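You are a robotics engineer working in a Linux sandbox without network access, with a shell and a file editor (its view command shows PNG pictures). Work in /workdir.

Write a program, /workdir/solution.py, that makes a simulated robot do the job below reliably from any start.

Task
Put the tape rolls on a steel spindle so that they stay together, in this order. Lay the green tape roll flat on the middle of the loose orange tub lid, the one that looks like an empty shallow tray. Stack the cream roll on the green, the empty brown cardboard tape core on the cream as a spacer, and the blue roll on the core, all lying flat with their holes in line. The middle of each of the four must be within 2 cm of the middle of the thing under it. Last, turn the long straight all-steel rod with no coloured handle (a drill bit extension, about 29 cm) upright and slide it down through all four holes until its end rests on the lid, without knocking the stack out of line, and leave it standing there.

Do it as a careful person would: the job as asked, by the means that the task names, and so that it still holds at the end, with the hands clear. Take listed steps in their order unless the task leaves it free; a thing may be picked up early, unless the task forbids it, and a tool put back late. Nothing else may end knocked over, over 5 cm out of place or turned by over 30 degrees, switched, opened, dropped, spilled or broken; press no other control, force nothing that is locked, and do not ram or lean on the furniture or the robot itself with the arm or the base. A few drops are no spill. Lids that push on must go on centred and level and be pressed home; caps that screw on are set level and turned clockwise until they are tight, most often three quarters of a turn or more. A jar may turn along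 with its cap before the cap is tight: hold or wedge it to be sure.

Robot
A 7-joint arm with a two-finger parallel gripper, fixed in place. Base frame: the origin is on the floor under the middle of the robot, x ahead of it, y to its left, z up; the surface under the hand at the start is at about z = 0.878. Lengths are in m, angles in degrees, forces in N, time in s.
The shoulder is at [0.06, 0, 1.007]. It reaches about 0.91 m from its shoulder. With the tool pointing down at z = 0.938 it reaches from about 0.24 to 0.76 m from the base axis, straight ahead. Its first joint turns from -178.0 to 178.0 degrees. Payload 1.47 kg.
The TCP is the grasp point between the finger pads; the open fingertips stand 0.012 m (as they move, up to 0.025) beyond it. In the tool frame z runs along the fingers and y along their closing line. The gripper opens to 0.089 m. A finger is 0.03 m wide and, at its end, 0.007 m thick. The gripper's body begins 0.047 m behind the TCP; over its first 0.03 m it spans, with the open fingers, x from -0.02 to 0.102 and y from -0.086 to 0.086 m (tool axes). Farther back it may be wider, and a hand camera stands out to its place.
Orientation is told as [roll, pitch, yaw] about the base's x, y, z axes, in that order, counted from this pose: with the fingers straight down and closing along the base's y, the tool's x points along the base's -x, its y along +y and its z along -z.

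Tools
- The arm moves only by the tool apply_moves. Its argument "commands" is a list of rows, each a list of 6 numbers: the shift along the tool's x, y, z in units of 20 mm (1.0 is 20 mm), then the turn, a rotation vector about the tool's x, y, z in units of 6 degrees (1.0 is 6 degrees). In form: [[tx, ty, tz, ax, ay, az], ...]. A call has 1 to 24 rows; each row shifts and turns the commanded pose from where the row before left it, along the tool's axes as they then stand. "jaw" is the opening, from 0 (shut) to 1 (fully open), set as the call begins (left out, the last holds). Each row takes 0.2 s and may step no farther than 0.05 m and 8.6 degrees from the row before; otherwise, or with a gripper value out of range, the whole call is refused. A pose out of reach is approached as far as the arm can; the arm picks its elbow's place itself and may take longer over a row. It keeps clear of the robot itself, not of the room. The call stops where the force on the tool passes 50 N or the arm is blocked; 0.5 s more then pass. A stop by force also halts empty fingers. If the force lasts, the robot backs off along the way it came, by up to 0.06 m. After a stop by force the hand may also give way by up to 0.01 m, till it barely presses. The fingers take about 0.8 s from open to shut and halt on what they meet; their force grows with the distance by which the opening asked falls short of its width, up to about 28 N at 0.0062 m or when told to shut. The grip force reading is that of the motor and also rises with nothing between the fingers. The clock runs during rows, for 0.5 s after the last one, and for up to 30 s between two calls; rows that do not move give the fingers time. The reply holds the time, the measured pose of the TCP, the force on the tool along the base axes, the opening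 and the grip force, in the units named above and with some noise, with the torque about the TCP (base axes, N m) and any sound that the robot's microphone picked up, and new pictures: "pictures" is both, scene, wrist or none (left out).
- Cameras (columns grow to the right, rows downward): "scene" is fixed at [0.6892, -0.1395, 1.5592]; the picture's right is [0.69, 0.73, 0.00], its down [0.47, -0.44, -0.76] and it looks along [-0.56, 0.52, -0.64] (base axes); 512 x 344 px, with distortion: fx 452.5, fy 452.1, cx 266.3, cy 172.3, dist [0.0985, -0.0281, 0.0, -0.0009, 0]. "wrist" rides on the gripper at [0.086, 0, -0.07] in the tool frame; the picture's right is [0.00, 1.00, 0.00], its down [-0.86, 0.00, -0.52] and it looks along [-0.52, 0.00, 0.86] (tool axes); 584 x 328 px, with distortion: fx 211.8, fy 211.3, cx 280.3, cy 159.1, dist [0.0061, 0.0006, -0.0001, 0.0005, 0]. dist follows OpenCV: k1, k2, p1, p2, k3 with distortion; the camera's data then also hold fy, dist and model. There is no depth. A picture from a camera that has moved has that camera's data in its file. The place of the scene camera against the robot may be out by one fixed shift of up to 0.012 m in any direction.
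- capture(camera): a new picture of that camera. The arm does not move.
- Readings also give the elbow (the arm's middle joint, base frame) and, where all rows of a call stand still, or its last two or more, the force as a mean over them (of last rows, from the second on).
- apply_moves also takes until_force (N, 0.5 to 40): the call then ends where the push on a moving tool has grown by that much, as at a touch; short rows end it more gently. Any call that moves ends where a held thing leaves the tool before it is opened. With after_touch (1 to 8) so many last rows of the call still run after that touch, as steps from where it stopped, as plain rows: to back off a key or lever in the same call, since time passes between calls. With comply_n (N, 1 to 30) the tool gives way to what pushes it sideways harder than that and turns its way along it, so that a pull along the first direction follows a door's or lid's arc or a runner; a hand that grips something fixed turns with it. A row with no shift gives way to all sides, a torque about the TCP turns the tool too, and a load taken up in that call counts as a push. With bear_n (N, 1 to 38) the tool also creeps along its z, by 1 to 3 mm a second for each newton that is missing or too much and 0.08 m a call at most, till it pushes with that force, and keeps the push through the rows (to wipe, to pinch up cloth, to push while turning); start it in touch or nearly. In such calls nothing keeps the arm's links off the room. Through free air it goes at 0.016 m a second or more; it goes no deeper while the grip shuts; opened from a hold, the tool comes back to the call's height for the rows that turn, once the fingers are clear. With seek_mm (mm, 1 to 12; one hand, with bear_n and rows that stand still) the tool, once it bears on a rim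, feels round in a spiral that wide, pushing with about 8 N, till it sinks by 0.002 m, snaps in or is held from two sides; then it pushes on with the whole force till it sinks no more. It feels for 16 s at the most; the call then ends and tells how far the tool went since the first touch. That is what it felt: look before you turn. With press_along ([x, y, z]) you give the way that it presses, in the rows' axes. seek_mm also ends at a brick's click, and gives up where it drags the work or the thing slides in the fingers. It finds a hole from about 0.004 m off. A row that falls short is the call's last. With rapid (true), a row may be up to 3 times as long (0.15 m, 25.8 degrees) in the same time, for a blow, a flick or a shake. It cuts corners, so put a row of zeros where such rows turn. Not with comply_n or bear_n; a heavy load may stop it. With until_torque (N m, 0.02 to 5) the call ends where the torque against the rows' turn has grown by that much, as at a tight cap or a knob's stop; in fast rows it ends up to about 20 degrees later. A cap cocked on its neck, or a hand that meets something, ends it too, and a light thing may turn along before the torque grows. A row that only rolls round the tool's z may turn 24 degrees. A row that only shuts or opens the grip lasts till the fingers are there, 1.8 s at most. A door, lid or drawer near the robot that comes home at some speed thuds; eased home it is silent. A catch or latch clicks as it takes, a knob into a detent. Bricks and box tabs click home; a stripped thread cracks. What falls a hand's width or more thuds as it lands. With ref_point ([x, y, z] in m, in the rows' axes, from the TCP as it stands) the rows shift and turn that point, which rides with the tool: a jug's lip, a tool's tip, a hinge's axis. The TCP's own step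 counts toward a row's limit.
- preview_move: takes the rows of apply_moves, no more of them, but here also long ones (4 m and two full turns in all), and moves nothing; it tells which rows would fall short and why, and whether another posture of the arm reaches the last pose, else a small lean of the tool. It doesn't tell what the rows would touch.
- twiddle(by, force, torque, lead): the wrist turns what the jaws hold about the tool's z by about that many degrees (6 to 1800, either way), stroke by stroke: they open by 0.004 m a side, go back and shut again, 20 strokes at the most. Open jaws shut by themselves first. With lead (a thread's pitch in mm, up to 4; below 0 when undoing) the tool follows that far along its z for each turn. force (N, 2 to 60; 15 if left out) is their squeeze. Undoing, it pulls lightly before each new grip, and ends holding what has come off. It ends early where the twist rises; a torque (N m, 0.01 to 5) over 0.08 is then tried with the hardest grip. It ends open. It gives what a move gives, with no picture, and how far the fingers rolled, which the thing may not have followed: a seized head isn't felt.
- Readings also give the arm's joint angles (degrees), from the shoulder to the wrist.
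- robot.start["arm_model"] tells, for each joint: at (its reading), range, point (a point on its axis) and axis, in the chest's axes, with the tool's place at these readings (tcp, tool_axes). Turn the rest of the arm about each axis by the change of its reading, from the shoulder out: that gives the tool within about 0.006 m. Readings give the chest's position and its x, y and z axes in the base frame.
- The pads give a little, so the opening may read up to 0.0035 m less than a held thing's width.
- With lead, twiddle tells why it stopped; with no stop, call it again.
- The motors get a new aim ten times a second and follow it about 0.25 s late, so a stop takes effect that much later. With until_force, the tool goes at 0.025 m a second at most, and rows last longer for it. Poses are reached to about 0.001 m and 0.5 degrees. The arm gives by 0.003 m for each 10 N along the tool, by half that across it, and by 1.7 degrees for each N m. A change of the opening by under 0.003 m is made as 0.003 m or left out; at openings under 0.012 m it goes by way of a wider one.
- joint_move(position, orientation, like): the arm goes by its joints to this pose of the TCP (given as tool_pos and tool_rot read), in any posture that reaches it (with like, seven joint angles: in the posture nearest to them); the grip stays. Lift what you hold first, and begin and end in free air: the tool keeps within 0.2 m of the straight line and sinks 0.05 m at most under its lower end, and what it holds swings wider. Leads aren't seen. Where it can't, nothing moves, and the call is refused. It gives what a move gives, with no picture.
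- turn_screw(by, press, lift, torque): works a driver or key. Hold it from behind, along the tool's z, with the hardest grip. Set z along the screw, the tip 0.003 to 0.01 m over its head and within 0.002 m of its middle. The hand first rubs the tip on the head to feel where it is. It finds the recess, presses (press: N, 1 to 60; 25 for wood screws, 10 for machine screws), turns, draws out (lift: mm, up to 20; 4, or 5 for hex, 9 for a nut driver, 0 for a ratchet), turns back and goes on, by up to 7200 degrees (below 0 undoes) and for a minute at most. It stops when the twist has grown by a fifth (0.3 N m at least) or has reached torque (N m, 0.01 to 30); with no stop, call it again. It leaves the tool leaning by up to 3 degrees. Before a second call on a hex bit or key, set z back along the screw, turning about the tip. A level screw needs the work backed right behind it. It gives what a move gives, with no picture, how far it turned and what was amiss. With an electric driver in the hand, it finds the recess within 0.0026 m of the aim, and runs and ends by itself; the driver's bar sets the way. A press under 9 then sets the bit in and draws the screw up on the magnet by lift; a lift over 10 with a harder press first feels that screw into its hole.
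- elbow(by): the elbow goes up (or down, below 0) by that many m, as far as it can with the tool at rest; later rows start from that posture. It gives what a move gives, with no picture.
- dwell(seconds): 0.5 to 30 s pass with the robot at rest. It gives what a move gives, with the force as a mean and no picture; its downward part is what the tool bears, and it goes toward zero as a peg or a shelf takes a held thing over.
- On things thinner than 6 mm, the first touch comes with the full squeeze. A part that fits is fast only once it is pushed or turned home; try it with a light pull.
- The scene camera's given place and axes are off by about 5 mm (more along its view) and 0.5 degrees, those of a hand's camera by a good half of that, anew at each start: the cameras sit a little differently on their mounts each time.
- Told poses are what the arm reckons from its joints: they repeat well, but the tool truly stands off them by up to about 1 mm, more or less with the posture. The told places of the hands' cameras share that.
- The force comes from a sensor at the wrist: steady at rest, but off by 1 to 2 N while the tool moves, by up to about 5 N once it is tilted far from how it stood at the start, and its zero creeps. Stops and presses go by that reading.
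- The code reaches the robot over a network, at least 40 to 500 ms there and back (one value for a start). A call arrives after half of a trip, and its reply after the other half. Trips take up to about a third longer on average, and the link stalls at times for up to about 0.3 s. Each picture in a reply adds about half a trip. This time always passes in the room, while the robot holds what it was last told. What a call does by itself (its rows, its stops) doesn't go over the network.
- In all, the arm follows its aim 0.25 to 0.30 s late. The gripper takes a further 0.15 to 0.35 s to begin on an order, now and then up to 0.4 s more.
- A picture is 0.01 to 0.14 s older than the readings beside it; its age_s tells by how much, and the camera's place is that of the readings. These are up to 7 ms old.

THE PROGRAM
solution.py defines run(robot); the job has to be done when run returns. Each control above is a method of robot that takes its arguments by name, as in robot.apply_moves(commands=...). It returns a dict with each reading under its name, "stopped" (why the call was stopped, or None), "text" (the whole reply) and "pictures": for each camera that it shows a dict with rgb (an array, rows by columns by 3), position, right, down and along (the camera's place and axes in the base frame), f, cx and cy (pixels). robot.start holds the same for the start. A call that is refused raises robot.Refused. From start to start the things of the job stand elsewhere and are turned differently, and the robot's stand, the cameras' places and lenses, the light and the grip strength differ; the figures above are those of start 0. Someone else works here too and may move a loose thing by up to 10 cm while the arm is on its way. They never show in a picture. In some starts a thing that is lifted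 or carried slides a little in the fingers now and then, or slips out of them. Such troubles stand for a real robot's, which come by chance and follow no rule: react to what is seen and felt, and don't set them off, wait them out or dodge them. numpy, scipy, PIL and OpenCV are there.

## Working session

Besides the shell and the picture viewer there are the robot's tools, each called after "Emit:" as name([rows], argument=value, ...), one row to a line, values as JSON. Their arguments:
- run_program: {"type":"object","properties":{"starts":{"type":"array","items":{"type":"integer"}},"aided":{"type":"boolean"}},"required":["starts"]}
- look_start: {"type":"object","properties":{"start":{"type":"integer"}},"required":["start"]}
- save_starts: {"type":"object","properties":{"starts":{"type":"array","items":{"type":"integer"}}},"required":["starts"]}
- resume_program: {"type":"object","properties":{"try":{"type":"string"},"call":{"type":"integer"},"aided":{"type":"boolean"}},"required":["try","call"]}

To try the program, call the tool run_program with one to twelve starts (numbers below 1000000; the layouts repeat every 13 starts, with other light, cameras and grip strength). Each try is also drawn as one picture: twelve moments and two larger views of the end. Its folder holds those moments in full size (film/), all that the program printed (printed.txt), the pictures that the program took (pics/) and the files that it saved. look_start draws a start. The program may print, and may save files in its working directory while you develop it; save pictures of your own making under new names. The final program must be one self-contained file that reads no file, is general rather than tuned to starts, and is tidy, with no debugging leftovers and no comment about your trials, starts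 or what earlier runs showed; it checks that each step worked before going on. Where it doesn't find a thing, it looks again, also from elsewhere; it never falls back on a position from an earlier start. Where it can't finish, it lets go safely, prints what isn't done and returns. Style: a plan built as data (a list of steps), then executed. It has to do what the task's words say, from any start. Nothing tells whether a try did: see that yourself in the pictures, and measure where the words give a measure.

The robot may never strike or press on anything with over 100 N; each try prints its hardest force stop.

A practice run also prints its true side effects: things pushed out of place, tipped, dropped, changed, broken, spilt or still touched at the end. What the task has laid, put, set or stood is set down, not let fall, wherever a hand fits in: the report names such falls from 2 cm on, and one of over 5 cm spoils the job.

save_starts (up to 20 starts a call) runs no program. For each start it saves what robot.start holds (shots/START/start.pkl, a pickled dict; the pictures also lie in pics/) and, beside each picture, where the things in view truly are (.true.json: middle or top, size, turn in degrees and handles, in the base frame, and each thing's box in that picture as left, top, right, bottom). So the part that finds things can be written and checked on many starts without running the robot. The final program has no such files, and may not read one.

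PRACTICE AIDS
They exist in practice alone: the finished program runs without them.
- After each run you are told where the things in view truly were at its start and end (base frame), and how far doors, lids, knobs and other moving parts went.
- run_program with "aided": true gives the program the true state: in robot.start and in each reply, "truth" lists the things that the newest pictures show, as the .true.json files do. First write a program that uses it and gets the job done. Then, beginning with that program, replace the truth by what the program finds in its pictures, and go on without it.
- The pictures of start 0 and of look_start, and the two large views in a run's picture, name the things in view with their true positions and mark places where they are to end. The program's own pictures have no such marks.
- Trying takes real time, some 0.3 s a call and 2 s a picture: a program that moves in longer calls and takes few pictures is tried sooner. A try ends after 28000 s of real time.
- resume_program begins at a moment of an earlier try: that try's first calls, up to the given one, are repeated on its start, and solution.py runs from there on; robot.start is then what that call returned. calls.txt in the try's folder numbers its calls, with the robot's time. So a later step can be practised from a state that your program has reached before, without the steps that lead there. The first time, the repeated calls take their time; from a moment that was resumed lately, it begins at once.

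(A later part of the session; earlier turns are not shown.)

```bash
cd /workdir/dev; cat p0_head.py p1_geom.py p2b_rod.py
```

```text
"""Stack four tape rolls on a tub lid and stand a steel rod in their holes.

Things are found in the pictures by colour and then measured by fitting their known outlines to edges.
Each roll is pinched by its wall; it and the thing under it are measured again just before it is set down.
The rod is taken near its thin end, turned upright and stood on its socket, its wider and heavier end.
Lengths are in metres, angles in degrees, forces in newtons.
"""
from collections import Counter
from contextlib import suppress
from dataclasses import dataclass

import cv2
import numpy as np
from scipy.optimize import least_squares
from scipy.spatial import cKDTree
from scipy.spatial.transform import Rotation, Slerp

# ---------------------------------------------------------------- geometry

UP = np.array([0.0, 0.0, 1.0])
TOOL_DOWN = np.diag([-1.0, 1.0, -1.0])


def norm(v):
    return np.linalg.norm(v, axis=-1)


def unit(v):
    return v / (norm(v)[..., None] + 1e-12)


def level(v):
    """The horizontal part of a vector."""
    return np.asarray(v) * [1.0, 1.0, 0.0]


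def at_height(point, z):
    return np.array([point[0], point[1], z])


def spin(vector):
    return Rotation.from_rotvec(vector).as_matrix()


def turn(axis, degrees):
    return spin(np.radians(degrees) * np.asarray(axis, float))


def heading(degrees):
    return turn(UP, degrees)[:, 0]


def heading_of(v):
    return np.degrees(np.arctan2(v[1], v[0]))


def wrap(degrees):
    return (degrees + 180.0) % 360.0 - 180.0


def angle_between(a, b):
    return np.degrees(np.arccos(np.clip(unit(a) @ unit(b), -1.0, 1.0)))


def swing(a, b):
    """The shortest rotation that takes direction a to direction b."""
    return turn(unit(np.cross(a, b)), angle_between(a, b))


def facing(camera_side, lean=0.0):
    """Tool axes with the hand camera on that heading and the fingers leant from straight down towards it."""
    return turn(UP, camera_side) @ turn([0, 1, 0], -lean) @ turn(UP, 180) @ TOOL_DOWN


def ramp(x, low, high):
    return np.clip((x - low) / (high - low), 0.0, 1.0)


@dataclass
class Pose:
    p: np.ndarray
    R: np.ndarray

    def __matmul__(self, other):
        return Pose(self.p + self.R @ other.p, self.R @ other.R)

    def inverse(self):
        return Pose(-self.R.T @ self.p, self.R.T)

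    def outer(self, points):
        return points @ self.R.T + self.p

    def inner(self, points):
        return (points - self.p) @ self.R

    def shifted(self, shift):
        return Pose(self.p + shift, self.R)

    def nudged(self, change):
        """Shifted by change[:3] and turned about its own origin by the rotation vector change[3:]."""
        return Pose(self.p + change[:3], spin(change[3:]) @ self.R)

    @property
    def tilt(self):
        return angle_between(self.R[:, 2], UP)


# ---------------------------------------------------------------- the things and the hand

@dataclass
class Shape:
    """A prism about its own z, with its origin in its middle; a ring if it has a bore."""
    outline: np.ndarray
    height: float
    colour: tuple             # log(red / green) and log(blue / green), against white
    hue_spread: float
    bore: float = 0.0
    rim: float = 0.0          # radius of the best seen edge round the bore
    roughness: float = 0.0004
    undercut: float = 0.0     # how far above the underside the wall curves in

    @property
    def normals(self):
        tangent = np.roll(self.outline, -1, 0) - np.roll(self.outline, 1, 0)
        return unit(np.cross(tangent, UP))

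    @property
    def radius(self):
        return norm(self.outline).mean()

    @property
    def wall(self):
        """How far apart the flat pads stand on the curved wall."""
        return self.radius - np.sqrt(self.bore ** 2 - 0.015 ** 2)

    @property
    def pinch(self):
        """How far the middle of the pinched wall is from the ring's."""
        return self.radius - self.wall / 2 - 0.001


def circle(radius, count=72):
    t = np.linspace(0, 2 * np.pi, count, endpoint=False)
    return radius * np.c_[np.cos(t), np.sin(t), 0 * t]


def rounded_rectangle(a, b, corner, count=96):
    ring = circle(1.0, 720)
    dense = np.sign(ring + 1e-9) * [a - corner, b - corner, 0] + corner * ring
    dense = np.vstack([dense, dense[:1]])
    run = np.r_[0, np.cumsum(norm(np.diff(dense, axis=0)))]
    even = np.linspace(0, run[-1], count, endpoint=False)
    return np.stack([np.interp(even, run, column) for column in dense.T], axis=1)


SHAPES = {
    "lid": Shape(rounded_rectangle(0.055, 0.085, 0.013), 0.012, (0.60, -0.46), 14, undercut=0.0045),
    "green": Shape(circle(0.0577), 0.036, (-0.43, -0.47), 25, bore=0.038, rim=0.0399),
    "cream": Shape(circle(0.0577), 0.024, (0.045, -0.175), 16, bore=0.038, rim=0.0376),
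    "core": Shape(circle(0.0617), 0.036, (0.135, -0.18), 13, bore=0.051, rim=0.0516, roughness=0.0006),
    "blue": Shape(circle(0.0577), 0.048, (-0.37, 0.53), 25, bore=0.038, rim=0.0399),
}
RINGS = [name for name, shape in SHAPES.items() if shape.bore]

ROD_LENGTH, ROD_RADIUS = 0.29, 0.005
SOCKET_LENGTH, SOCKET_RADIUS = 0.04, 0.0085
SHAFT_LENGTH = ROD_LENGTH - SOCKET_LENGTH
FULL_OPENING = 0.089
TITLES = {"lid": "the lid", "green": "the green roll", "cream": "the cream roll", "core": "the core",
          "blue": "the blue roll", "rod": "the rod"}


def fingertip(opening):
    """How far the fingertips stand beyond the TCP; they swing forward as they close."""
    return 0.0255 - 0.0135 * (opening / FULL_OPENING) ** 2.4


def finger_boxes(opening):
    """Boxes (low and high corner, tool frame) round the tips, pads, knuckles and links of both fingers."""
    y, z = opening / 2, fingertip(opening)
    one = np.array([[[-0.013, y, z - 0.006], [0.013, y + 0.009, z]],
                    [[-0.016, y, z - 0.036], [0.016, y + 0.013, z - 0.005]],
                    [[-0.017, y, z - 0.056], [0.017, y + 0.025, z - 0.030]],
                    [[-0.019, y, -0.080], [0.019, y + 0.044, z - 0.050]]])
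    other = np.sort(one * [1, -1, 1], axis=1)
    return np.concatenate([one, other])


HAND_BOXES = np.array([[[-0.025, -0.055, -0.077], [0.025, 0.055, -0.047]],       # palm
                       [[-0.038, -0.055, -0.150], [0.038, 0.055, -0.077]],       # body
                       [[-0.068, -0.025, -0.150], [-0.038, 0.025, -0.070]],      # connector
                       [[0.025, -0.025, -0.130], [0.106, 0.025, -0.047]],        # camera
                       [[-0.046, -0.046, -0.300], [0.046, 0.046, -0.150]]])      # wrist


def box_points(boxes, spacing=0.008):
    """Points on the faces of boxes."""
    points = []
    for low, high in boxes:
        axes = [np.linspace(a, b, int(np.ceil((b - a) / spacing)) + 1) for a, b in zip(low, high)]
        grid = np.stack(np.meshgrid(*axes), axis=-1).reshape(-1, 3)
        points.append(grid[np.any((grid == low) | (grid == high), axis=1)])
    return np.vstack(points)


BODY_POINTS = box_points(HAND_BOXES)


def hand_points(opening):
    return np.vstack([box_points(finger_boxes(opening)), BODY_POINTS])


def body_points(name):
    """Points all over the top and bottom of a thing, in its own frame."""
    if name == "rod":
        end, thin, thick = ROD_LENGTH / 2, ROD_RADIUS, SOCKET_RADIUS
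        return box_points([[[-end, -thin, -thin], [end, thin, thin]],
                           [[end - SOCKET_LENGTH, -thick, -thick], [end, thick, thick]]], 0.004)
    shape = SHAPES[name]
    face = np.vstack([shape.outline * share for share in np.arange(1, shape.bore / shape.radius - 0.01, -0.055)])
    return np.vstack([face + shape.height / 2 * UP, face - shape.height / 2 * UP])


class Relief:
    """A map of how high things stand, seen from above."""
    STEP = 0.003

    def __init__(self, points, floor):
        self.corner = points[:, :2].min(axis=0) - 0.1
        cells = self.cells(points)
        self.heights = np.full(cells.max(axis=0) + 34, floor, np.float32)
        np.maximum.at(self.heights, tuple(cells.T), points[:, 2])
        self.widened = {}

    def cells(self, points):
        return np.round((points[:, :2] - self.corner) / self.STEP).astype(int)

    def headroom(self, points, margin):
        """By how much the points clear everything that lies within the margin of them sideways."""
        size = 2 * round(margin / self.STEP) + 1
        if size not in self.widened:
            self.widened[size] = cv2.dilate(self.heights, cv2.getStructuringElement(cv2.MORPH_ELLIPSE, (size, size)))
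        cells = np.clip(self.cells(points), 0, np.array(self.heights.shape) - 1)
        return np.min(points[:, 2] - self.widened[size][tuple(cells.T)])

    def clearance(self, points, limit):
        """The widest sideways margin, up to the limit, that the points keep from everything as high as they are."""
        kept = 0.0
        for margin in (0.003, 0.006, 0.009, 0.012, 0.015, 0.018, 0.024, 0.03, 0.039, 0.048, 0.06):
            if margin > limit or self.headroom(points, margin) < 0.001:
                break
            kept = margin
        return kept



# ---------------------------------------------------------------- finding the rod

ACROSS_ROD = np.arange(-36, 37) * 0.001


def bar_marks(brightness, step):
    """How much each cell looks like part of a thin dark bar that runs along the rows, on a light ground."""
    half, gap = round(0.005 / step), round(0.013 / step)
    smooth = cv2.blur(brightness, (round(0.008 / step) | 1, 1))
    across = np.ones((2 * half + 1, 1), np.uint8)
    light = cv2.dilate(smooth, across)
    ground = np.minimum(np.roll(light, gap, 0), np.roll(light, -gap, 0))
    depth = 1 - cv2.erode(smooth, across) / np.maximum(ground, 0.01)
    return ramp(depth, 0.08, 0.25) * ramp(ground, 0.35, 0.6)


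def propose_rod(views, centre, reach, others=(), count=5):
    """Likely level poses of the rod at the centre's height: bars of its length that end where it would."""
    step = 0.002
    layers = []
    for view in views:
        points, pixels = view.overhead(centre, reach + 0.2, step)
        layers.append(np.dstack([view.sample(pixels).mean(axis=2), view.shows(points, others)]).astype(np.float32))
    size, length, stub = len(points), round(ROD_LENGTH / step), round(0.04 / step)
    middle = np.full(2, (size - 1) / 2)
    near = norm(points - centre) <= reach
    found = []
    for yaw in np.arange(0, 180, 2.0):
        R = turn(UP, yaw)
        warp = np.c_[R[:2, :2], middle - R[:2, :2] @ middle]
        turned = [cv2.warpAffine(layer, warp, (size, size), flags=cv2.INTER_LINEAR | cv2.WARP_INVERSE_MAP)
                  for layer in layers]
        marks = sum(bar_marks(layer[..., 0], step) * layer[..., 1] for layer in turned)
        marks = (marks / np.maximum(sum(layer[..., 1] for layer in turned), 1)).astype(np.float32)
        beyond, shift = cv2.blur(marks, (stub, 3)), (length + stub) // 2 + 3
        score = cv2.blur(marks, (length, 3)) - 0.2 * (np.roll(beyond, shift, 1) + np.roll(beyond, -shift, 1))
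        best = np.unravel_index(np.argmax(score * near), score.shape)
        found.append((score[best], Pose(centre + R @ (points[best] - centre), R)))
    poses = []
    for score, pose in sorted(found, key=lambda pair: -pair[0]):
        if score > 0.45 and all(norm(pose.p - other.p) > 0.04 or abs(pose.R[:, 0] @ other.R[:, 0]) < 0.98
                                for other in poses):
            poses.append(pose)
    return poses[:count]


def rod_strip(view, pose, along, others):
    """Brightness on a grid round the rod's axis, a column for each place along it, and which columns are in view."""
    points = pose.outer(np.stack(np.broadcast_arrays(along, ACROSS_ROD[:, None], 0.0), axis=-1))
    return view.sample(view.project(points)).mean(axis=2), view.shows(pose.outer(along[:, None] * [1, 0, 0]), others)


def align_rod(view, guess, others):
    """The guess turned along the bar that it lies on and shifted onto its line of shine, or None."""
    options = []
    for yaw in np.arange(-6, 6.1, 0.4):
        pose = Pose(guess.p, turn(UP, yaw) @ guess.R)
        strip, seen = rod_strip(view, pose, np.arange(-0.11, 0.09, 0.002), others)
        if seen.sum() >= 30:
            slopes = np.median(np.diff(np.log(strip[:, seen]), axis=0), axis=1)
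            options.append((slopes @ slopes, pose, np.r_[0, np.cumsum(slopes)]))
    if not options:
        return None
    _, pose, profile = max(options, key=lambda option: option[0])
    shade = cv2.morphologyEx(profile[None], cv2.MORPH_BLACKHAT, np.ones((1, 31), np.uint8))[0]
    shine = cv2.morphologyEx(profile[None], cv2.MORPH_TOPHAT, np.ones((1, 11), np.uint8))[0]
    middle = ACROSS_ROD[np.argmax(np.convolve(np.sqrt(shade), np.hanning(31), "same"))]
    score = (np.convolve(shine, np.hanning(9), "same") + 0.02) * np.exp(-((ACROSS_ROD - middle) / 0.008) ** 2)
    return pose.shifted(ACROSS_ROD[np.argmax(score)] * pose.R[:, 1])


def fit_rod(view, guess, others=()):
    """The rod's pose near the guess, with its x towards the socket, and how well that fits, from 0 to 1."""
    pose = align_rod(view, guess, others)
    if pose is None:
        return guess, 0.0
    along = np.arange(-240, 241) * 0.001
    strip, seen = rod_strip(view, pose, along, others)
    bar = bar_marks(strip, 0.001)[np.abs(ACROSS_ROD) < 0.010].max(axis=0) * seen
    axis = np.log(strip[np.abs(ACROSS_ROD) < 0.0035]).mean(axis=0)[None]
    notch = ramp(cv2.morphologyEx(axis, cv2.MORPH_BLACKHAT, np.ones((1, 25), np.uint8))[0], 0.1, 0.7) * seen

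    def score(choice):
        shoulder, side = choice
        place = (along - along[shoulder]) * side
        shaft, socket, before = ((place > low) & (place <= high) for low, high in (
            (-SHAFT_LENGTH, -0.015), (0, SOCKET_LENGTH), (-SHAFT_LENGTH - 0.04, -SHAFT_LENGTH - 0.01)))
        return (0.55 * np.mean((bar * (1 - notch))[shaft]) + 0.15 * bar[socket].mean() + 0.3 * notch[shoulder]
                - 0.15 * bar[before].mean())

    choices = [(i, np.sign(along[i])) for i in np.flatnonzero(np.abs(np.abs(along) - 0.105) < 0.055)]
    shoulder, side = max(choices, key=score)
    middle = pose.p + (along[shoulder] + side * (SOCKET_LENGTH - ROD_LENGTH / 2)) * pose.R[:, 0]
    return Pose(middle, turn(UP, heading_of(side * pose.R[:, 0]))), score((shoulder, side))


def rod_crosses(view, name, pose):
    """Whether something narrow and colourless hides a part of a ring's top, as a rod that rises out of it does."""
    shape = SHAPES[name]
    points = pose.outer(circle((shape.radius + shape.rim) / 2, 300) + shape.height / 2 * UP)
    colours = view.sample(view.project(points)[None])[0][view.shows(points)]
    strength = np.log(colours / colours[:, 1:2])[:, [0, 2]] @ np.array(shape.colour)
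    return len(colours) > 150 and 3 <= np.sum(strength < 0.55 * np.median(strength)) <= 60
```

```bash
cd /workdir/dev; cat p2_vision.py p3_scene.py
```

```text
# ---------------------------------------------------------------- pictures

def estimate_white(rgb):
    """The tint (red, green, blue) of the bright, nearly grey parts of a picture."""
    logs = np.log(rgb.reshape(-1, 3)[::3] + 4.0)
    bright = logs[(logs[:, 1] > np.percentile(logs[:, 1], 70)) & (logs.max(axis=1) < np.log(254))]
    tint = np.zeros(3)
    for reach in (0.3, 0.15, 0.08):
        grey = bright[np.abs(bright - bright[:, 1:2] - tint).max(axis=1) < reach]
        if len(grey) > 50:
            tint = np.median(grey - grey[:, 1:2], axis=0)
    return np.exp(tint)


class View:
    """A white-balanced picture, scaled so that its bright parts are 1, with its camera and, for the hand camera, the hand."""

    def __init__(self, picture, white, mount_error, tool=None, opening=0.0):
        self.tool, self.opening = tool, opening
        axes = np.array([picture["right"], picture["down"], picture["along"]], float).T
        self.told = Pose(np.array(picture["position"], float), Rotation.from_matrix(axes).as_matrix())
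        self.correct(mount_error)
        self.focal = np.array([picture["f"], picture.get("fy", picture["f"])])
        self.middle = np.array([picture["cx"], picture["cy"]])
        self.distortion = np.array(picture.get("dist", np.zeros(5)), float)
        self.size = np.array(picture["rgb"].shape[1::-1])
        image = (cv2.GaussianBlur(picture["rgb"].astype(np.float32), (0, 0), 0.7) + 4) / white
        self.image = (image / np.percentile(image.mean(axis=2), 90)).astype(np.float32)

    def correct(self, mount_error):
        self.camera = self.told @ Pose(mount_error[:3], spin(mount_error[3:]))

    def project(self, points):
        local = self.camera.inner(points)
        ahead = local[..., 2] > 0.02
        x, y = np.moveaxis(local[..., :2] / np.maximum(local[..., 2:], 0.02), -1, 0)
        k1, k2, p1, p2, k3 = self.distortion
        r2 = x * x + y * y
        near = np.minimum(r2, 1.5 * norm(self.size / 2 / self.focal) ** 2)
        gain = 1 + near * (k1 + near * (k2 + near * k3))
        bent = np.stack([x * gain + 2 * p1 * x * y + p2 * (r2 + 2 * x * x),
                         y * gain + 2 * p2 * x * y + p1 * (r2 + 2 * y * y)], axis=-1)
        return np.where(ahead[..., None], bent * self.focal + self.middle, -1000.0)

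    def rays(self, pixels):
        matrix = np.array([[self.focal[0], 0, self.middle[0]], [0, self.focal[1], self.middle[1]], [0, 0, 1]])
        flat = cv2.undistortPoints(np.asarray(pixels, float).reshape(-1, 1, 2), matrix, self.distortion)[:, 0]
        return unit(np.c_[flat, np.ones(len(flat))] @ self.camera.R.T)

    def pixels_per_metre(self, points):
        return self.focal[0] / np.maximum(self.camera.inner(points)[..., 2], 0.02)

    def sample(self, pixels, image=None):
        pixels = pixels.astype(np.float32)
        return cv2.remap(self.image if image is None else image, pixels[..., 0], pixels[..., 1],
                         cv2.INTER_LINEAR, borderMode=cv2.BORDER_REPLICATE)

    def shows(self, points, others=()):
        """Which points are in the picture and hidden neither by the fingers nor by the (name, pose) others."""
        pixels = self.project(points)
        seen = np.all((pixels > 3) & (pixels < self.size - 4), axis=-1)
        if self.tool is not None:
            eye = self.tool.inner(self.camera.p)
            ray = self.tool.inner(points) - eye + 1e-9
            for low, high in finger_boxes(self.opening):
                a, b = (low - 0.001 - eye) / ray, (high + 0.001 - eye) / ray
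                seen &= np.maximum(np.minimum(a, b).max(axis=-1), 0) > np.minimum(np.maximum(a, b).min(axis=-1), 1)
            seen &= pixels[..., 1] < 0.92 * self.size[1]
        for name, pose in others:
            seen &= ~ring_hides(SHAPES[name], pose.inner(self.camera.p), pose.inner(points))
        return seen

    def overhead(self, centre, reach, step):
        """The points of a level square about the centre, and their pixels."""
        axis = np.arange(-reach, reach + step / 2, step)
        points = centre + np.stack([*np.meshgrid(axis, axis), np.zeros((len(axis), len(axis)))], axis=-1)
        return points, self.project(points)


def ring_hides(shape, eye, points):
    """Which points lie behind a ring as seen from the eye, all in the ring's frame."""
    hidden = np.zeros(points.shape[:-1], bool)
    if shape.bore:
        for z in np.linspace(-0.45, 0.5, 6) * shape.height:
            part = (z - eye[2]) / (points[..., 2] - eye[2] + 1e-9)
            radius = norm(eye[:2] + part[..., None] * (points[..., :2] - eye[:2]))
            hidden |= (points[..., 2] < z - 0.004) & (z < eye[2]) & (radius > shape.bore - 0.001) & (
                radius < shape.radius + 0.002)
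    return hidden


def likeness(colours, shape):
    """How much these colours look like the shape's, from 0 to 1."""
    a, b = np.log(colours[..., 0] / colours[..., 1]), np.log(colours[..., 2] / colours[..., 1])
    off_hue = wrap(np.degrees(np.arctan2(b, a)) - heading_of(shape.colour)) / shape.hue_spread
    strength = np.hypot(a, b) / np.hypot(*shape.colour)
    return (np.exp(-0.5 * off_hue ** 2) * ramp(strength, 0.25, 0.7) * (1 - ramp(strength, 2.2, 3.0))
            * ramp(colours.mean(axis=-1), 0.13, 0.2)).astype(np.float32)


# ---------------------------------------------------------------- fitting outlines

CONTRAST = np.array([[0.12, 1, 0], [0.12, -1, -1], [0.12, 0, 1]])      # brightness counts less than colour


@dataclass
class Edges:
    """Points of a shape's outline (own frame), each with the edge found for it in one view."""
    view: View
    points: np.ndarray
    pixels: np.ndarray
    normals: np.ndarray
    noise: np.ndarray
    expected: int

    def misfit(self, pose):
        return np.sum((self.view.project(pose.outer(self.points)) - self.pixels) * self.normals, axis=1) / self.noise


@dataclass
class Fit:
    pose: Pose
    edges: list
    support: float = 0.0      # the share of the visible outline that lies on edges
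    count: int = 0

    @property
    def good(self):
        return self.support > 0.6 and self.count >= 30

    @property
    def merit(self):
        return self.support * self.count


def find_edges(view, shape, pose, reach, others):
    """Search across the silhouette and the rim of the bore, up to reach from where the pose puts them."""
    points, normals = shape.outline, shape.normals
    wall_seen = np.sum((pose.inner(view.camera.p) - points) * normals, axis=1) > 0
    points = points + np.where(wall_seen, shape.undercut - shape.height / 2, shape.height / 2)[:, None] * UP
    if shape.bore:
        points = np.vstack([points, shape.outline * shape.rim / shape.radius + shape.height / 2 * UP])
        normals = np.vstack([normals, -normals])
    seen = view.shows(pose.outer(points), others)
    points, normals = points[seen], normals[seen]
    if len(points) < 8:
        return Edges(view, np.zeros((0, 3)), np.zeros((0, 2)), np.zeros((0, 2)), np.zeros(0), len(points))
    pixels = view.project(pose.outer(points))
    along = unit(view.project(pose.outer(points + 0.0005 * np.cross(UP, normals))) - pixels)
    across = along[:, ::-1] * [1, -1]
    across *= np.sign(np.sum((view.project(pose.outer(points + 0.0005 * normals)) - pixels) * across, axis=1))[:, None]
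    scale = view.pixels_per_metre(pose.outer(points))
    span = np.maximum(reach * scale, 2.5)[:, None]
    offsets = np.arange(-np.ceil(span.max()) - 3, np.ceil(span.max()) + 3.1, 0.5)
    line = pixels[:, None] + offsets[:, None] * across[:, None]
    colours = np.mean([view.sample(line + side * along[:, None]) for side in (-1.2, 0, 1.2)], axis=0)
    own = likeness(colours, shape)
    contrast = norm((colours[:, 7:-3] - colours[:, 3:-7]) @ CONTRAST)
    inside, outside, offsets = own[:, 1:-9], own[:, 9:-1], offsets[5:-5]
    score = inside * (1 - 0.6 * outside) * contrast / (contrast + 0.06)
    peak = np.zeros(score.shape, bool)
    peak[:, 1:-1] = (contrast[:, 1:-1] >= contrast[:, :-2]) & (contrast[:, 1:-1] > contrast[:, 2:])
    score = score * peak * (contrast > 0.015) * (np.abs(offsets) <= span)
    best = np.clip(np.argmax(score * np.exp(-(offsets / span) ** 2), axis=1), 1, len(offsets) - 2)
    rows = np.arange(len(points))
    before, top, after = (contrast[rows, best + k] for k in (-1, 0, 1))
    offset = offsets[best] + 0.25 * np.clip((before - after) / (before - 2 * top + after - 1e-9), -1, 1)
    found = score[rows, best] > 0.04
    noise = np.hypot(0.35, shape.roughness * scale)
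    return Edges(view, points[found], (pixels + offset[:, None] * across)[found], across[found], noise[found],
                 len(points))


def fit_shape(views, shape, guess, others=(), reach=0.012, height_spread=0.002, tilt_spread=0.5):
    """Move the guess until the outline lies on edges, keeping its height and tilt within their spreads."""
    spread = np.array([0.03, 0.03, height_spread, *np.radians([tilt_spread, tilt_spread, 30])]) / 4
    change, edges = np.zeros(6), []
    for share in (1.0, 0.7, 0.45, 0.3, 0.2, 0.15):
        edges = [find_edges(view, shape, guess.nudged(change), reach * share, others) for view in views]
        if sum(len(e.points) for e in edges) < 12:
            return Fit(guess, edges)

        def misfit(c):
            pose = guess.nudged(c)
            return np.concatenate([e.misfit(pose) for e in edges])

        slope = np.stack([misfit(change + 1e-5 * d) - misfit(change) for d in np.eye(6)], axis=1) / 1e-5
        for _ in range(4):
            error = misfit(change)
            weight = 1 / (1 + (error / max(1.5, 1.5 * np.median(np.abs(error)))) ** 2) ** 2
            change = change - np.linalg.solve(slope.T * weight @ slope + np.diag(spread ** -2),
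                                              slope.T * weight @ error + change / spread ** 2)
    pose = guess.nudged(change)
    count = int(sum(np.sum(np.abs(e.misfit(pose)) < 2.5) for e in edges))
    return Fit(pose, edges, count / max(sum(e.expected for e in edges), 1), count)


def top_face(shape):
    """Points on the top of a shape, in its own frame."""
    share = (1 + shape.bore / shape.radius) / 2 if shape.bore else 0.8
    return shape.outline * share + shape.height / 2 * UP


def has_own_colour(views, name, pose, others=()):
    """Whether the top face at this pose looks more like this thing than like any other."""
    points = pose.outer(top_face(SHAPES[name]))
    colours = np.vstack([view.sample(view.project(points)[None])[0][view.shows(points, others)] for view in views])
    if len(colours) < 10:
        return False
    votes = {other: likeness(colours, shape).mean() for other, shape in SHAPES.items()}
    return votes[name] > 0.35 and max(votes, key=votes.get) == name


def propose(view, name, centre, reach, count=3):
    """Likely level poses of a thing at the centre's height, from matching its top face to a colour map."""
    shape, step = SHAPES[name], 0.003
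    points, pixels = view.overhead(centre + shape.height / 2 * UP, reach + 0.1, step)
    own = likeness(view.sample(pixels), shape) * np.all((pixels > 0) & (pixels < view.size), axis=-1)
    axis = np.arange(-35, 36) * step
    x, y = np.meshgrid(axis, axis)
    yaws = [0] if shape.bore else range(0, 180, 10)
    scores = []
    for yaw in yaws:
        if shape.bore:
            outside, hole = np.hypot(x, y) - shape.radius, np.hypot(x, y) < shape.bore - 0.008
            face = (outside < 0) & (np.hypot(x, y) > shape.rim)
        else:
            local = np.abs(np.dstack([x, y, 0 * x]) @ turn(UP, yaw)) - shape.outline.max(axis=0)
            outside = local[..., :2].max(axis=-1)
            face, hole = outside < 0, np.zeros(x.shape, bool)
        around = (outside > 0.004) & (outside < 0.018)
        kernel = face / face.sum() - 0.5 * around / around.sum() - 0.5 * hole / max(hole.sum(), 1)
        scores.append(cv2.filter2D(own.astype(np.float32), -1, kernel.astype(np.float32),
                                   borderType=cv2.BORDER_CONSTANT))
    score = np.max(scores, axis=0) * (norm(level(points - centre)) <= reach)
    poses = []
    while len(poses) < count and score.max() > 0.12:
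        best = np.unravel_index(np.argmax(score), score.shape)
        yaw = yaws[int(np.argmax([s[best] for s in scores]))]
        poses.append(Pose(at_height(points[best], centre[2]), turn(UP, yaw)))
        score[norm(points - points[best]) < 0.02] = 0
    return poses


def best_fit(views, name, guesses, others=(), **freedom):
    """The best supported fit of the right colour from these guesses, or None."""
    best = None
    for guess in guesses:
        fit = fit_shape(views, SHAPES[name], guess, others, **freedom)
        if fit.good and has_own_colour(views, name, fit.pose, others):
            if best is None or fit.merit > best.merit:
                best = fit
            if best.support > 0.85 and best.count > 60:
                break
    return best




# ---------------------------------------------------------------- measuring the bench

def calibrate(views, fits, table):
    """Fit the hand camera's mounting error, the table's height and the things' poses to all views at once."""
    names = list(fits)
    spread = np.r_[[0.003] * 3, np.radians([0.3] * 3), 0.02, np.tile([0.02, 0.02, 0.001, 0.1], len(names))] / 4

    def unpack(x):
        for view in views:
            view.correct(x[:6])
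        poses = {}
        for name, (dx, dy, dz, yaw) in zip(names, x[7:].reshape(-1, 4)):
            start = fits[name].pose
            poses[name] = Pose(at_height(start.p, table + x[6] + SHAPES[name].height / 2) + [dx, dy, dz],
                               turn(UP, heading_of(start.R[:, 0]) + np.degrees(yaw)))
        return poses

    def misfit(x):
        poses = unpack(x)
        errors = np.concatenate([e.misfit(poses[name]) for name in names for e in fits[name].edges])
        return np.r_[np.sign(errors) * 2 * np.sqrt(np.log1p((errors / 2) ** 2)), x / spread]

    x = least_squares(misfit, np.zeros(len(spread)), x_scale=spread, max_nfev=25).x
    return x[:6], table + x[6], unpack(x)


def raised_points(views, table):
    """Points that stand above the table, by sweeping a level plane through three neighbouring views."""
    main = views[0]
    pixels = np.stack(np.meshgrid(*map(np.arange, main.size)), axis=-1)
    rays = main.rays(pixels).reshape(*pixels.shape[:2], 3)
    rays = rays / np.maximum(-rays[..., 2:], 0.3)
    heights = table + np.r_[-0.9, -0.6, -0.4, -0.25, -0.15, -0.1, -0.06, -0.04, np.arange(-0.024, 0.26, 0.004)]

    def detail(view):
        grey = np.log(view.image.mean(axis=2))
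        return grey - cv2.GaussianBlur(grey, (0, 0), 3)

    def window(image):
        return cv2.GaussianBlur(image, (0, 0), 2.5)

    def point(z):
        return main.camera.p + rays * (main.camera.p[2] - z)[..., None]

    details = [detail(view) for view in views]
    energy = window(details[0] ** 2)
    costs = np.zeros((len(heights), *energy.shape), np.float32)
    for cost, z in zip(costs, heights):
        for view, image in zip(views[1:], details[1:]):
            other = view.sample(view.project(point(z)), image)
            cost += window((other - details[0]) ** 2) / (energy + window(other ** 2) + 0.0005) / (len(views) - 1)
    z, cost = heights[costs.argmin(axis=0)], costs.min(axis=0)
    rival = np.where(np.abs(heights[:, None, None] - z) > 0.025, costs, 9).min(axis=0)
    points = point(z)
    sure = (cost < 0.2) & (rival > 1.5 * cost + 0.05) & (np.abs(details[0]) > 0.04) & (rays[..., 2] < -0.99)
    sure &= (z > table + 0.010) & (z < heights[-1])
    for view in views:
        sure &= view.shows(points)
    for _ in range(2):
        alike = sum(np.roll(sure, (i, j), (0, 1)) & (np.abs(np.roll(z, (i, j), (0, 1)) - z) < 0.01)
                    for i in range(-3, 4) for j in range(-3, 4))
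        sure &= alike >= 8
    return np.unique(np.round(points[sure] / 0.005), axis=0) * 0.005
```

```bash
cd /workdir/dev; cat p4_arm.py p5_bench.py
```

```text
# ---------------------------------------------------------------- the arm

class Trouble(Exception):
    """A step did not go as planned."""


class OutOfReach(Trouble):
    """A move was not begun, as the arm would not reach."""


class Kinematics:
    """The arm's model, for choosing poses that it can reach in an easy, elbow-up posture."""

    def __init__(self, start):
        model = start["arm_model"]
        chest = Pose(np.array(start["chest position"]), np.array(start["chest axes"]).T)
        self.zero, self.limits = np.array(model["at"]), np.array(model["range"])
        self.points = chest.outer(np.array(model["point"]))
        self.axes = unit(np.array(model["axis"]) @ chest.R.T)
        self.tool = chest @ Pose(np.array(model["tcp"]),
                                 Rotation.from_matrix(np.array(model["tool_axes"]).T).as_matrix())

    def bearing(self, point):
        return heading_of(point - self.points[0])

    def twist(self, pose):
        """Where the hand camera stands round the tool, counted from the side that faces away from the robot."""
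        return wrap(heading_of(np.cross(pose.R[:, 1], -UP)) - self.bearing(pose.p))

    def forward(self, joints):
        """The tool's pose, and a point and the axis of each joint."""
        link, points, axes = Pose(np.zeros(3), np.eye(3)), [], []
        for point, axis, R in zip(self.points, self.axes, spin(np.radians(joints - self.zero)[:, None] * self.axes)):
            points.append(link.outer(point))
            axes.append(link.R @ axis)
            link = link @ Pose(point - R @ point, R)
        return link @ self.tool, np.array(points), np.array(axes)

    def solve(self, pose):
        """Joint angles for the pose, well within their ranges, or None."""
        joints = np.array([self.bearing(pose.p), 0, 0, 90, 0, 90, -self.twist(pose)])
        for _ in range(40):
            tool, points, axes = self.forward(joints)
            error = np.r_[pose.p - tool.p, 0.3 * Rotation.from_matrix(pose.R @ tool.R.T).as_rotvec()]
            if norm(error) < 0.0005:
                return joints
            slope = np.vstack([np.cross(axes, tool.p - points).T, 0.3 * axes.T]) * [1, 1, 0, 1, 1, 1, 1]
            step = np.degrees(slope.T @ np.linalg.solve(slope @ slope.T + 1e-4 * np.eye(6), error))
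            joints = np.clip(joints + step * min(1.0, 25 / np.abs(step).max()),
                             self.limits[:, 0] + 8, self.limits[:, 1] - 8)
        return None

    def within_reach(self, pose):
        """The pose, drawn in towards the robot as far as it takes to reach it."""
        inward = -heading(self.bearing(pose.p))
        for distance in np.arange(0, 0.3, 0.02):
            if self.solve(pose.shifted(distance * inward)) is not None:
                return pose.shifted(distance * inward)
        raise OutOfReach("a pose is out of reach")

    def between(self, start, goal):
        """Poses along a straight line, turning the way round that the wrist's range allows."""
        side = self.bearing(start.p) + self.twist(start)
        change = wrap(self.bearing(goal.p) - self.bearing(start.p)) + self.twist(goal) - self.twist(start)
        upright = turn(UP, -side) @ start.R
        lean = Rotation.from_matrix(turn(UP, -side - change) @ goal.R @ upright.T).as_rotvec()
        count = int(max(norm(goal.p - start.p) / 0.015, abs(change) / 5, np.degrees(norm(lean)) / 5)) + 2
        return [Pose(start.p + share * (goal.p - start.p), turn(UP, side + share * change) @ spin(share * lean) @ upright)
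                for share in np.linspace(0, 1, count)]


class Arm:
    """Moves in base coordinates, and the latest readings."""

    def __init__(self, robot):
        self.robot, self.reply = robot, robot.start
        self.model = Kinematics(robot.start)

    @property
    def tool(self):
        R = Rotation.from_euler("xyz", self.reply["tool_rot"], degrees=True).as_matrix() @ TOOL_DOWN
        return Pose(np.array(self.reply["tool_pos"], float), R)

    @property
    def opening(self):
        return max(self.reply["width"], 0.0)

    @property
    def twisted(self):
        return abs(self.reply["joint angles"][2]) > 75

    def call(self, control, **arguments):
        try:
            self.reply = getattr(self.robot, control)(**arguments)
        except self.robot.Refused as refusal:
            raise Trouble(f"{control} was refused: {refusal}") from refusal
        return self.reply["stopped"]

    def rows(self, poses, speed, turn_speed):
        """Rows along straight lines through the poses, starting and ending gently."""
        path = [self.tool, *poses]
        turns = Rotation.from_matrix([pose.R for pose in path])
        places = np.array([pose.p for pose in path])
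        legs = np.maximum(norm(np.diff(places, axis=0)) / speed,
                          np.degrees((turns[1:] * turns[:-1].inv()).magnitude()) / turn_speed)
        clock = np.r_[0, np.cumsum(legs + 1e-6)]
        steps = np.ones(int(np.ceil(clock[-1] / 0.2)) + 1)
        steps[[0, -1]] = 0.5
        times = np.minimum(clock[-1] * np.cumsum(steps) / steps.sum(), clock[-1])
        rows, here = [], path[0]
        for time, R in zip(times, Slerp(clock, turns)(times).as_matrix()):
            there = Pose(np.array([np.interp(time, clock, column) for column in places.T]), R)
            step, here = here.inverse() @ there, there
            rows.append([*(step.p / 0.02), *(np.degrees(Rotation.from_matrix(step.R).as_rotvec()) / 6)])
        return np.round(rows, 5).tolist()

    def move(self, *poses, speed=0.15, turn_speed=38.0, opening=None, touch=None):
        """Go through the poses. With touch, stop where the push grows by that much and tell if it did."""
        options = {} if opening is None else {"jaw": opening / FULL_OPENING}
        if touch:
            options["until_force"] = touch
        rows = self.rows(poses, speed, turn_speed)
        for first in range(0, len(rows), 24):
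            stopped = self.call("apply_moves", commands=rows[first:first + 24], **options)
            if stopped and touch and "force" in stopped:
                return True
            if stopped:
                raise Trouble(f"the move ended early: {stopped}")
        if norm(self.tool.p - poses[-1].p) > 0.006 or norm((self.tool.R - poses[-1].R).ravel()) > 0.06:
            raise Trouble("the arm fell short of its goal")
        return False

    def swing_to(self, pose):
        """Go by the joints, through free air, into an easy posture."""
        joints = self.model.solve(pose)
        if joints is None:
            raise OutOfReach("a pose is out of reach")
        angles = Rotation.from_matrix(pose.R @ TOOL_DOWN).as_euler("xyz", degrees=True)
        stopped = self.call("joint_move", position=pose.p.tolist(), orientation=angles.tolist(), like=joints.tolist())
        if stopped:
            raise Trouble(f"the move ended early: {stopped}")

    def keep_elbow_up(self):
        if self.reply["elbow"][2] < self.model.points[0, 2] + 0.1:
            self.call("elbow", by=0.2)

    def grip(self, opening):
        self.call("apply_moves", commands=[[0.0] * 6] * 2, jaw=opening / FULL_OPENING)

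    def photograph(self, camera):
        """A picture taken after a moment at rest, so that it agrees with the readings."""
        self.call("apply_moves", commands=[[0.0] * 6], pictures=camera)
        return self.reply["pictures"][camera]


# ---------------------------------------------------------------- what is known of the bench

COUNTER = 0.878               # about how high the surface under the hand is
TALL, TALLEST = 0.075, 0.22   # what shows above the first height may go on unseen, like clear plastic, to the second


class Bench:
    """Where the things are, as far as is known, and the looks that keep this up to date."""

    def __init__(self, arm):
        self.arm = arm
        picture = arm.reply["pictures"]["wrist"]
        self.eye = arm.tool.inner(np.array(picture["position"], float))
        self.whites = [estimate_white(picture["rgb"])]
        self.mount_error = np.zeros(6)
        self.unsure_way = None    # the way in which pictures tell the camera's place badly, until a touch has told it
        self.table = COUNTER
        self.middle = at_height(arm.tool.p, COUNTER)
        self.clutter = None       # points of everything that is no part of the job
        self.poses, self.homes, self.lost = {}, {}, set()
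        self.held, self.in_hand = None, None
        self.laid = Counter()
        self.rod_in = False

    def rings(self, but=None):
        return [(name, self.poses[name]) for name in RINGS if name != but and name not in self.lost]

    def top(self, name):
        return self.poses[name].p + SHAPES[name].height / 2 * UP

    def lying_on(self, name):
        """The rings that lie on a thing, wholly or in part, the highest first."""
        if name in self.lost or name not in self.poses:
            return []
        under = self.poses[name].outer(body_points(name))
        above = [other for other, pose in self.rings(but=name)
                 if other != self.held and pose.p[2] > under[:, 2].max()
                 and norm(level(under - pose.p)).min() < SHAPES[other].radius - 0.005]
        return sorted(above, key=lambda other: -self.poses[other].p[2])

    def relief(self, floor, but=None):
        """Everything that the hand must keep off, the robot's own column included."""
        column = at_height(self.arm.model.points[0], 1.5) + np.vstack([circle(r, 200) for r in (0.04, 0.08, 0.11)])
        things = [pose.outer(body_points(name)) for name, pose in self.poses.items() if name not in (but, self.held)]
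        return Relief(np.vstack([self.clutter, column, *things]), floor)

    def forget_clutter(self, name, pose):
        """Take the points that belong to a thing of the job out of the clutter."""
        if name == "rod":
            local = np.abs(pose.inner(self.clutter))
            own = np.all(local < [ROD_LENGTH / 2 + 0.012, 0.03, 0.02], axis=1)
        else:
            shape, local = SHAPES[name], pose.inner(self.clutter)
            inside = norm(local[:, :2]) < shape.radius + 0.014 if shape.bore else np.all(
                np.abs(local[:, :2]) < shape.outline.max(axis=0)[:2] + 0.014, axis=1)
            own = inside & (local[:, 2] < shape.height / 2 + 0.02)
        self.clutter = self.clutter[~own]

    def felt_table(self, height):
        """Bring all heights into line with a touch of the table."""
        rise = height - self.table
        self.table, self.clutter = height, self.clutter + rise * UP
        for poses in (self.poses, self.homes):
            poses.update({name: pose.shifted(rise * UP) for name, pose in poses.items()})
        self.mount_error[:3] += rise * self.unsure_way
        self.unsure_way = None

    def look(self):
        picture = self.arm.photograph("wrist")
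        if self.clutter is None:
            self.whites.append(estimate_white(picture["rgb"]))
        if self.held:
            self.poses[self.held] = self.arm.tool @ self.in_hand
        return View(picture, np.median(self.whites, axis=0), self.mount_error, self.arm.tool, self.arm.opening)

    def viewpoint(self, point, camera_side, lean, distance, off_tool=30):
        """A pose from which the camera sees the point, that many degrees off the way that the fingers point."""
        R = facing(camera_side, lean)
        return self.arm.model.within_reach(
            Pose(point - R @ (self.eye + distance * turn([0, 1, 0], -off_tool)[:, 2]), R))

    def overviews(self):
        """Poses that show much of the bench, the most telling first."""
        base = self.arm.model.points[0]
        for aside, twists in ((0, (90, 0, -90)), (30, (-90, 90)), (-30, (90, -90)), (60, (-90,)), (-60, (90,))):
            point = base + turn(UP, aside) @ (at_height(self.middle, self.table) - base)
            for twist in twists:
                yield self.viewpoint(point, self.arm.model.bearing(point) + twist, 15, 0.455)

    def guesses(self, name, view, reach):
        """Poses to fit a thing from: the last known, then level ones nearby at any likely height, then tilted ones."""
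        last, half = self.poses[name], SHAPES[name].height / 2
        yield last
        floors = [self.table] + [self.top(other)[2] for other, _ in self.rings(but=name) if name != "lid"]
        flat = []
        for z in sorted({round(floor + half, 2) for floor in floors} | {round(last.p[2], 2)}):
            flat += propose(view, name, at_height(last.p, z), reach, count=2)
        yield from flat
        if name != "lid":
            for pose in flat:
                for side in range(0, 360, 90):
                    yield Pose(pose.p + 0.012 * UP, turn(heading(side), 20))

    def measure(self, name, view, reach=0.15):
        """Find the lid or a ring in the view, at or within reach of its last place. Tell if it was found."""
        freedom = dict(height_spread=0.03, tilt_spread=20) if name != "lid" else dict(height_spread=0.008)
        fit = best_fit([view], name, self.guesses(name, view, reach), self.rings(but=name), **freedom)
        if fit:
            pose = fit.pose
            self.poses[name] = pose if pose.tilt > 2.5 else Pose(pose.p, turn(UP, heading_of(pose.R[:, 0])))
            self.lost.discard(name)
        return fit is not None

    def still_there(self, name, view):
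        """Whether what shows of a thing's outline is where it was; None if too little of it shows."""
        pose = self.poses[name]
        fit = fit_shape([view], SHAPES[name], pose, self.rings(but=name), reach=0.006, height_spread=0.004)
        if fit.edges[0].expected < 16:
            return None
        return fit.support > 0.5 and norm(fit.pose.p - pose.p) < 0.006

    def notice_changes(self, view, but=None):
        """Follow any uncovered thing that is in full view but no longer where it was."""
        for name, shape in SHAPES.items():
            if name in (but, self.held) or name in self.lost or self.lying_on(name):
                continue
            shown = view.shows(self.poses[name].outer(top_face(shape)), self.rings(but=name)).mean()
            if shown > 0.7 and self.still_there(name, view) is False:
                self.measure(name, view)

    def measure_held_ring(self, view):
        """Measure how the ring has slid or swung between the pads, which settle the rest of its pose."""
        name, tool, pad = self.held, self.arm.tool, np.array([0, 0, 0.012])
        swings = [turn([0, 1, 0], angle) for angle in (0, 12, -12, 25, -25)]
        guesses = (tool @ Pose(pad - R @ pad + slide, R) @ self.in_hand for R in swings
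                   for slide in ([0, 0, 0], [0, 0, 0.01], [0.012, 0, 0], [-0.012, 0, 0]))
        fit = best_fit([view], name, guesses, height_spread=0.03, tilt_spread=20)
        if fit is None:
            raise Trouble(f"{TITLES[name]} is not seen in the fingers")
        seen = tool.inverse() @ fit.pose
        axis, centre = unit(seen.R[:, 2] * [1, 0, 1]), seen.p.copy()
        centre[1] = np.sign(centre[1]) * SHAPES[name].pinch
        if angle_between(axis, -UP) < 2.5 and abs(centre[0]) < 0.003:
            axis, centre[0] = -UP, 0.0
        self.in_hand = Pose(centre, swing(-UP, axis) @ TOOL_DOWN)
        self.poses[name] = tool @ self.in_hand

    def measure_covered(self, view):
        """Measure the things under other rings by what shows of their sides, from the top down."""
        for name in sorted(SHAPES, key=lambda name: -self.poses[name].p[2]):
            above = self.lying_on(name)
            if above and name != self.held:
                last = self.poses[name]
                guesses = [last, Pose(at_height(self.poses[above[-1]].p, last.p[2]), last.R)]
                guesses += [last.shifted(0.02 * heading(side)) for side in range(0, 360, 60)]
                guesses += propose(view, name, last.p, 0.12, count=2) if name == "lid" else []
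                fits = [fit_shape([view], SHAPES[name], guess, self.rings(but=name)) for guess in guesses]
                stayed = max((fit.merit for fit in fits if norm(fit.pose.p - last.p) < 0.006), default=0)
                best = max(fits, key=lambda fit: fit.merit)
                if best.merit > max(13, 1.4 * stayed) and best.support > 0.65:
                    self.poses[name] = best.pose
```

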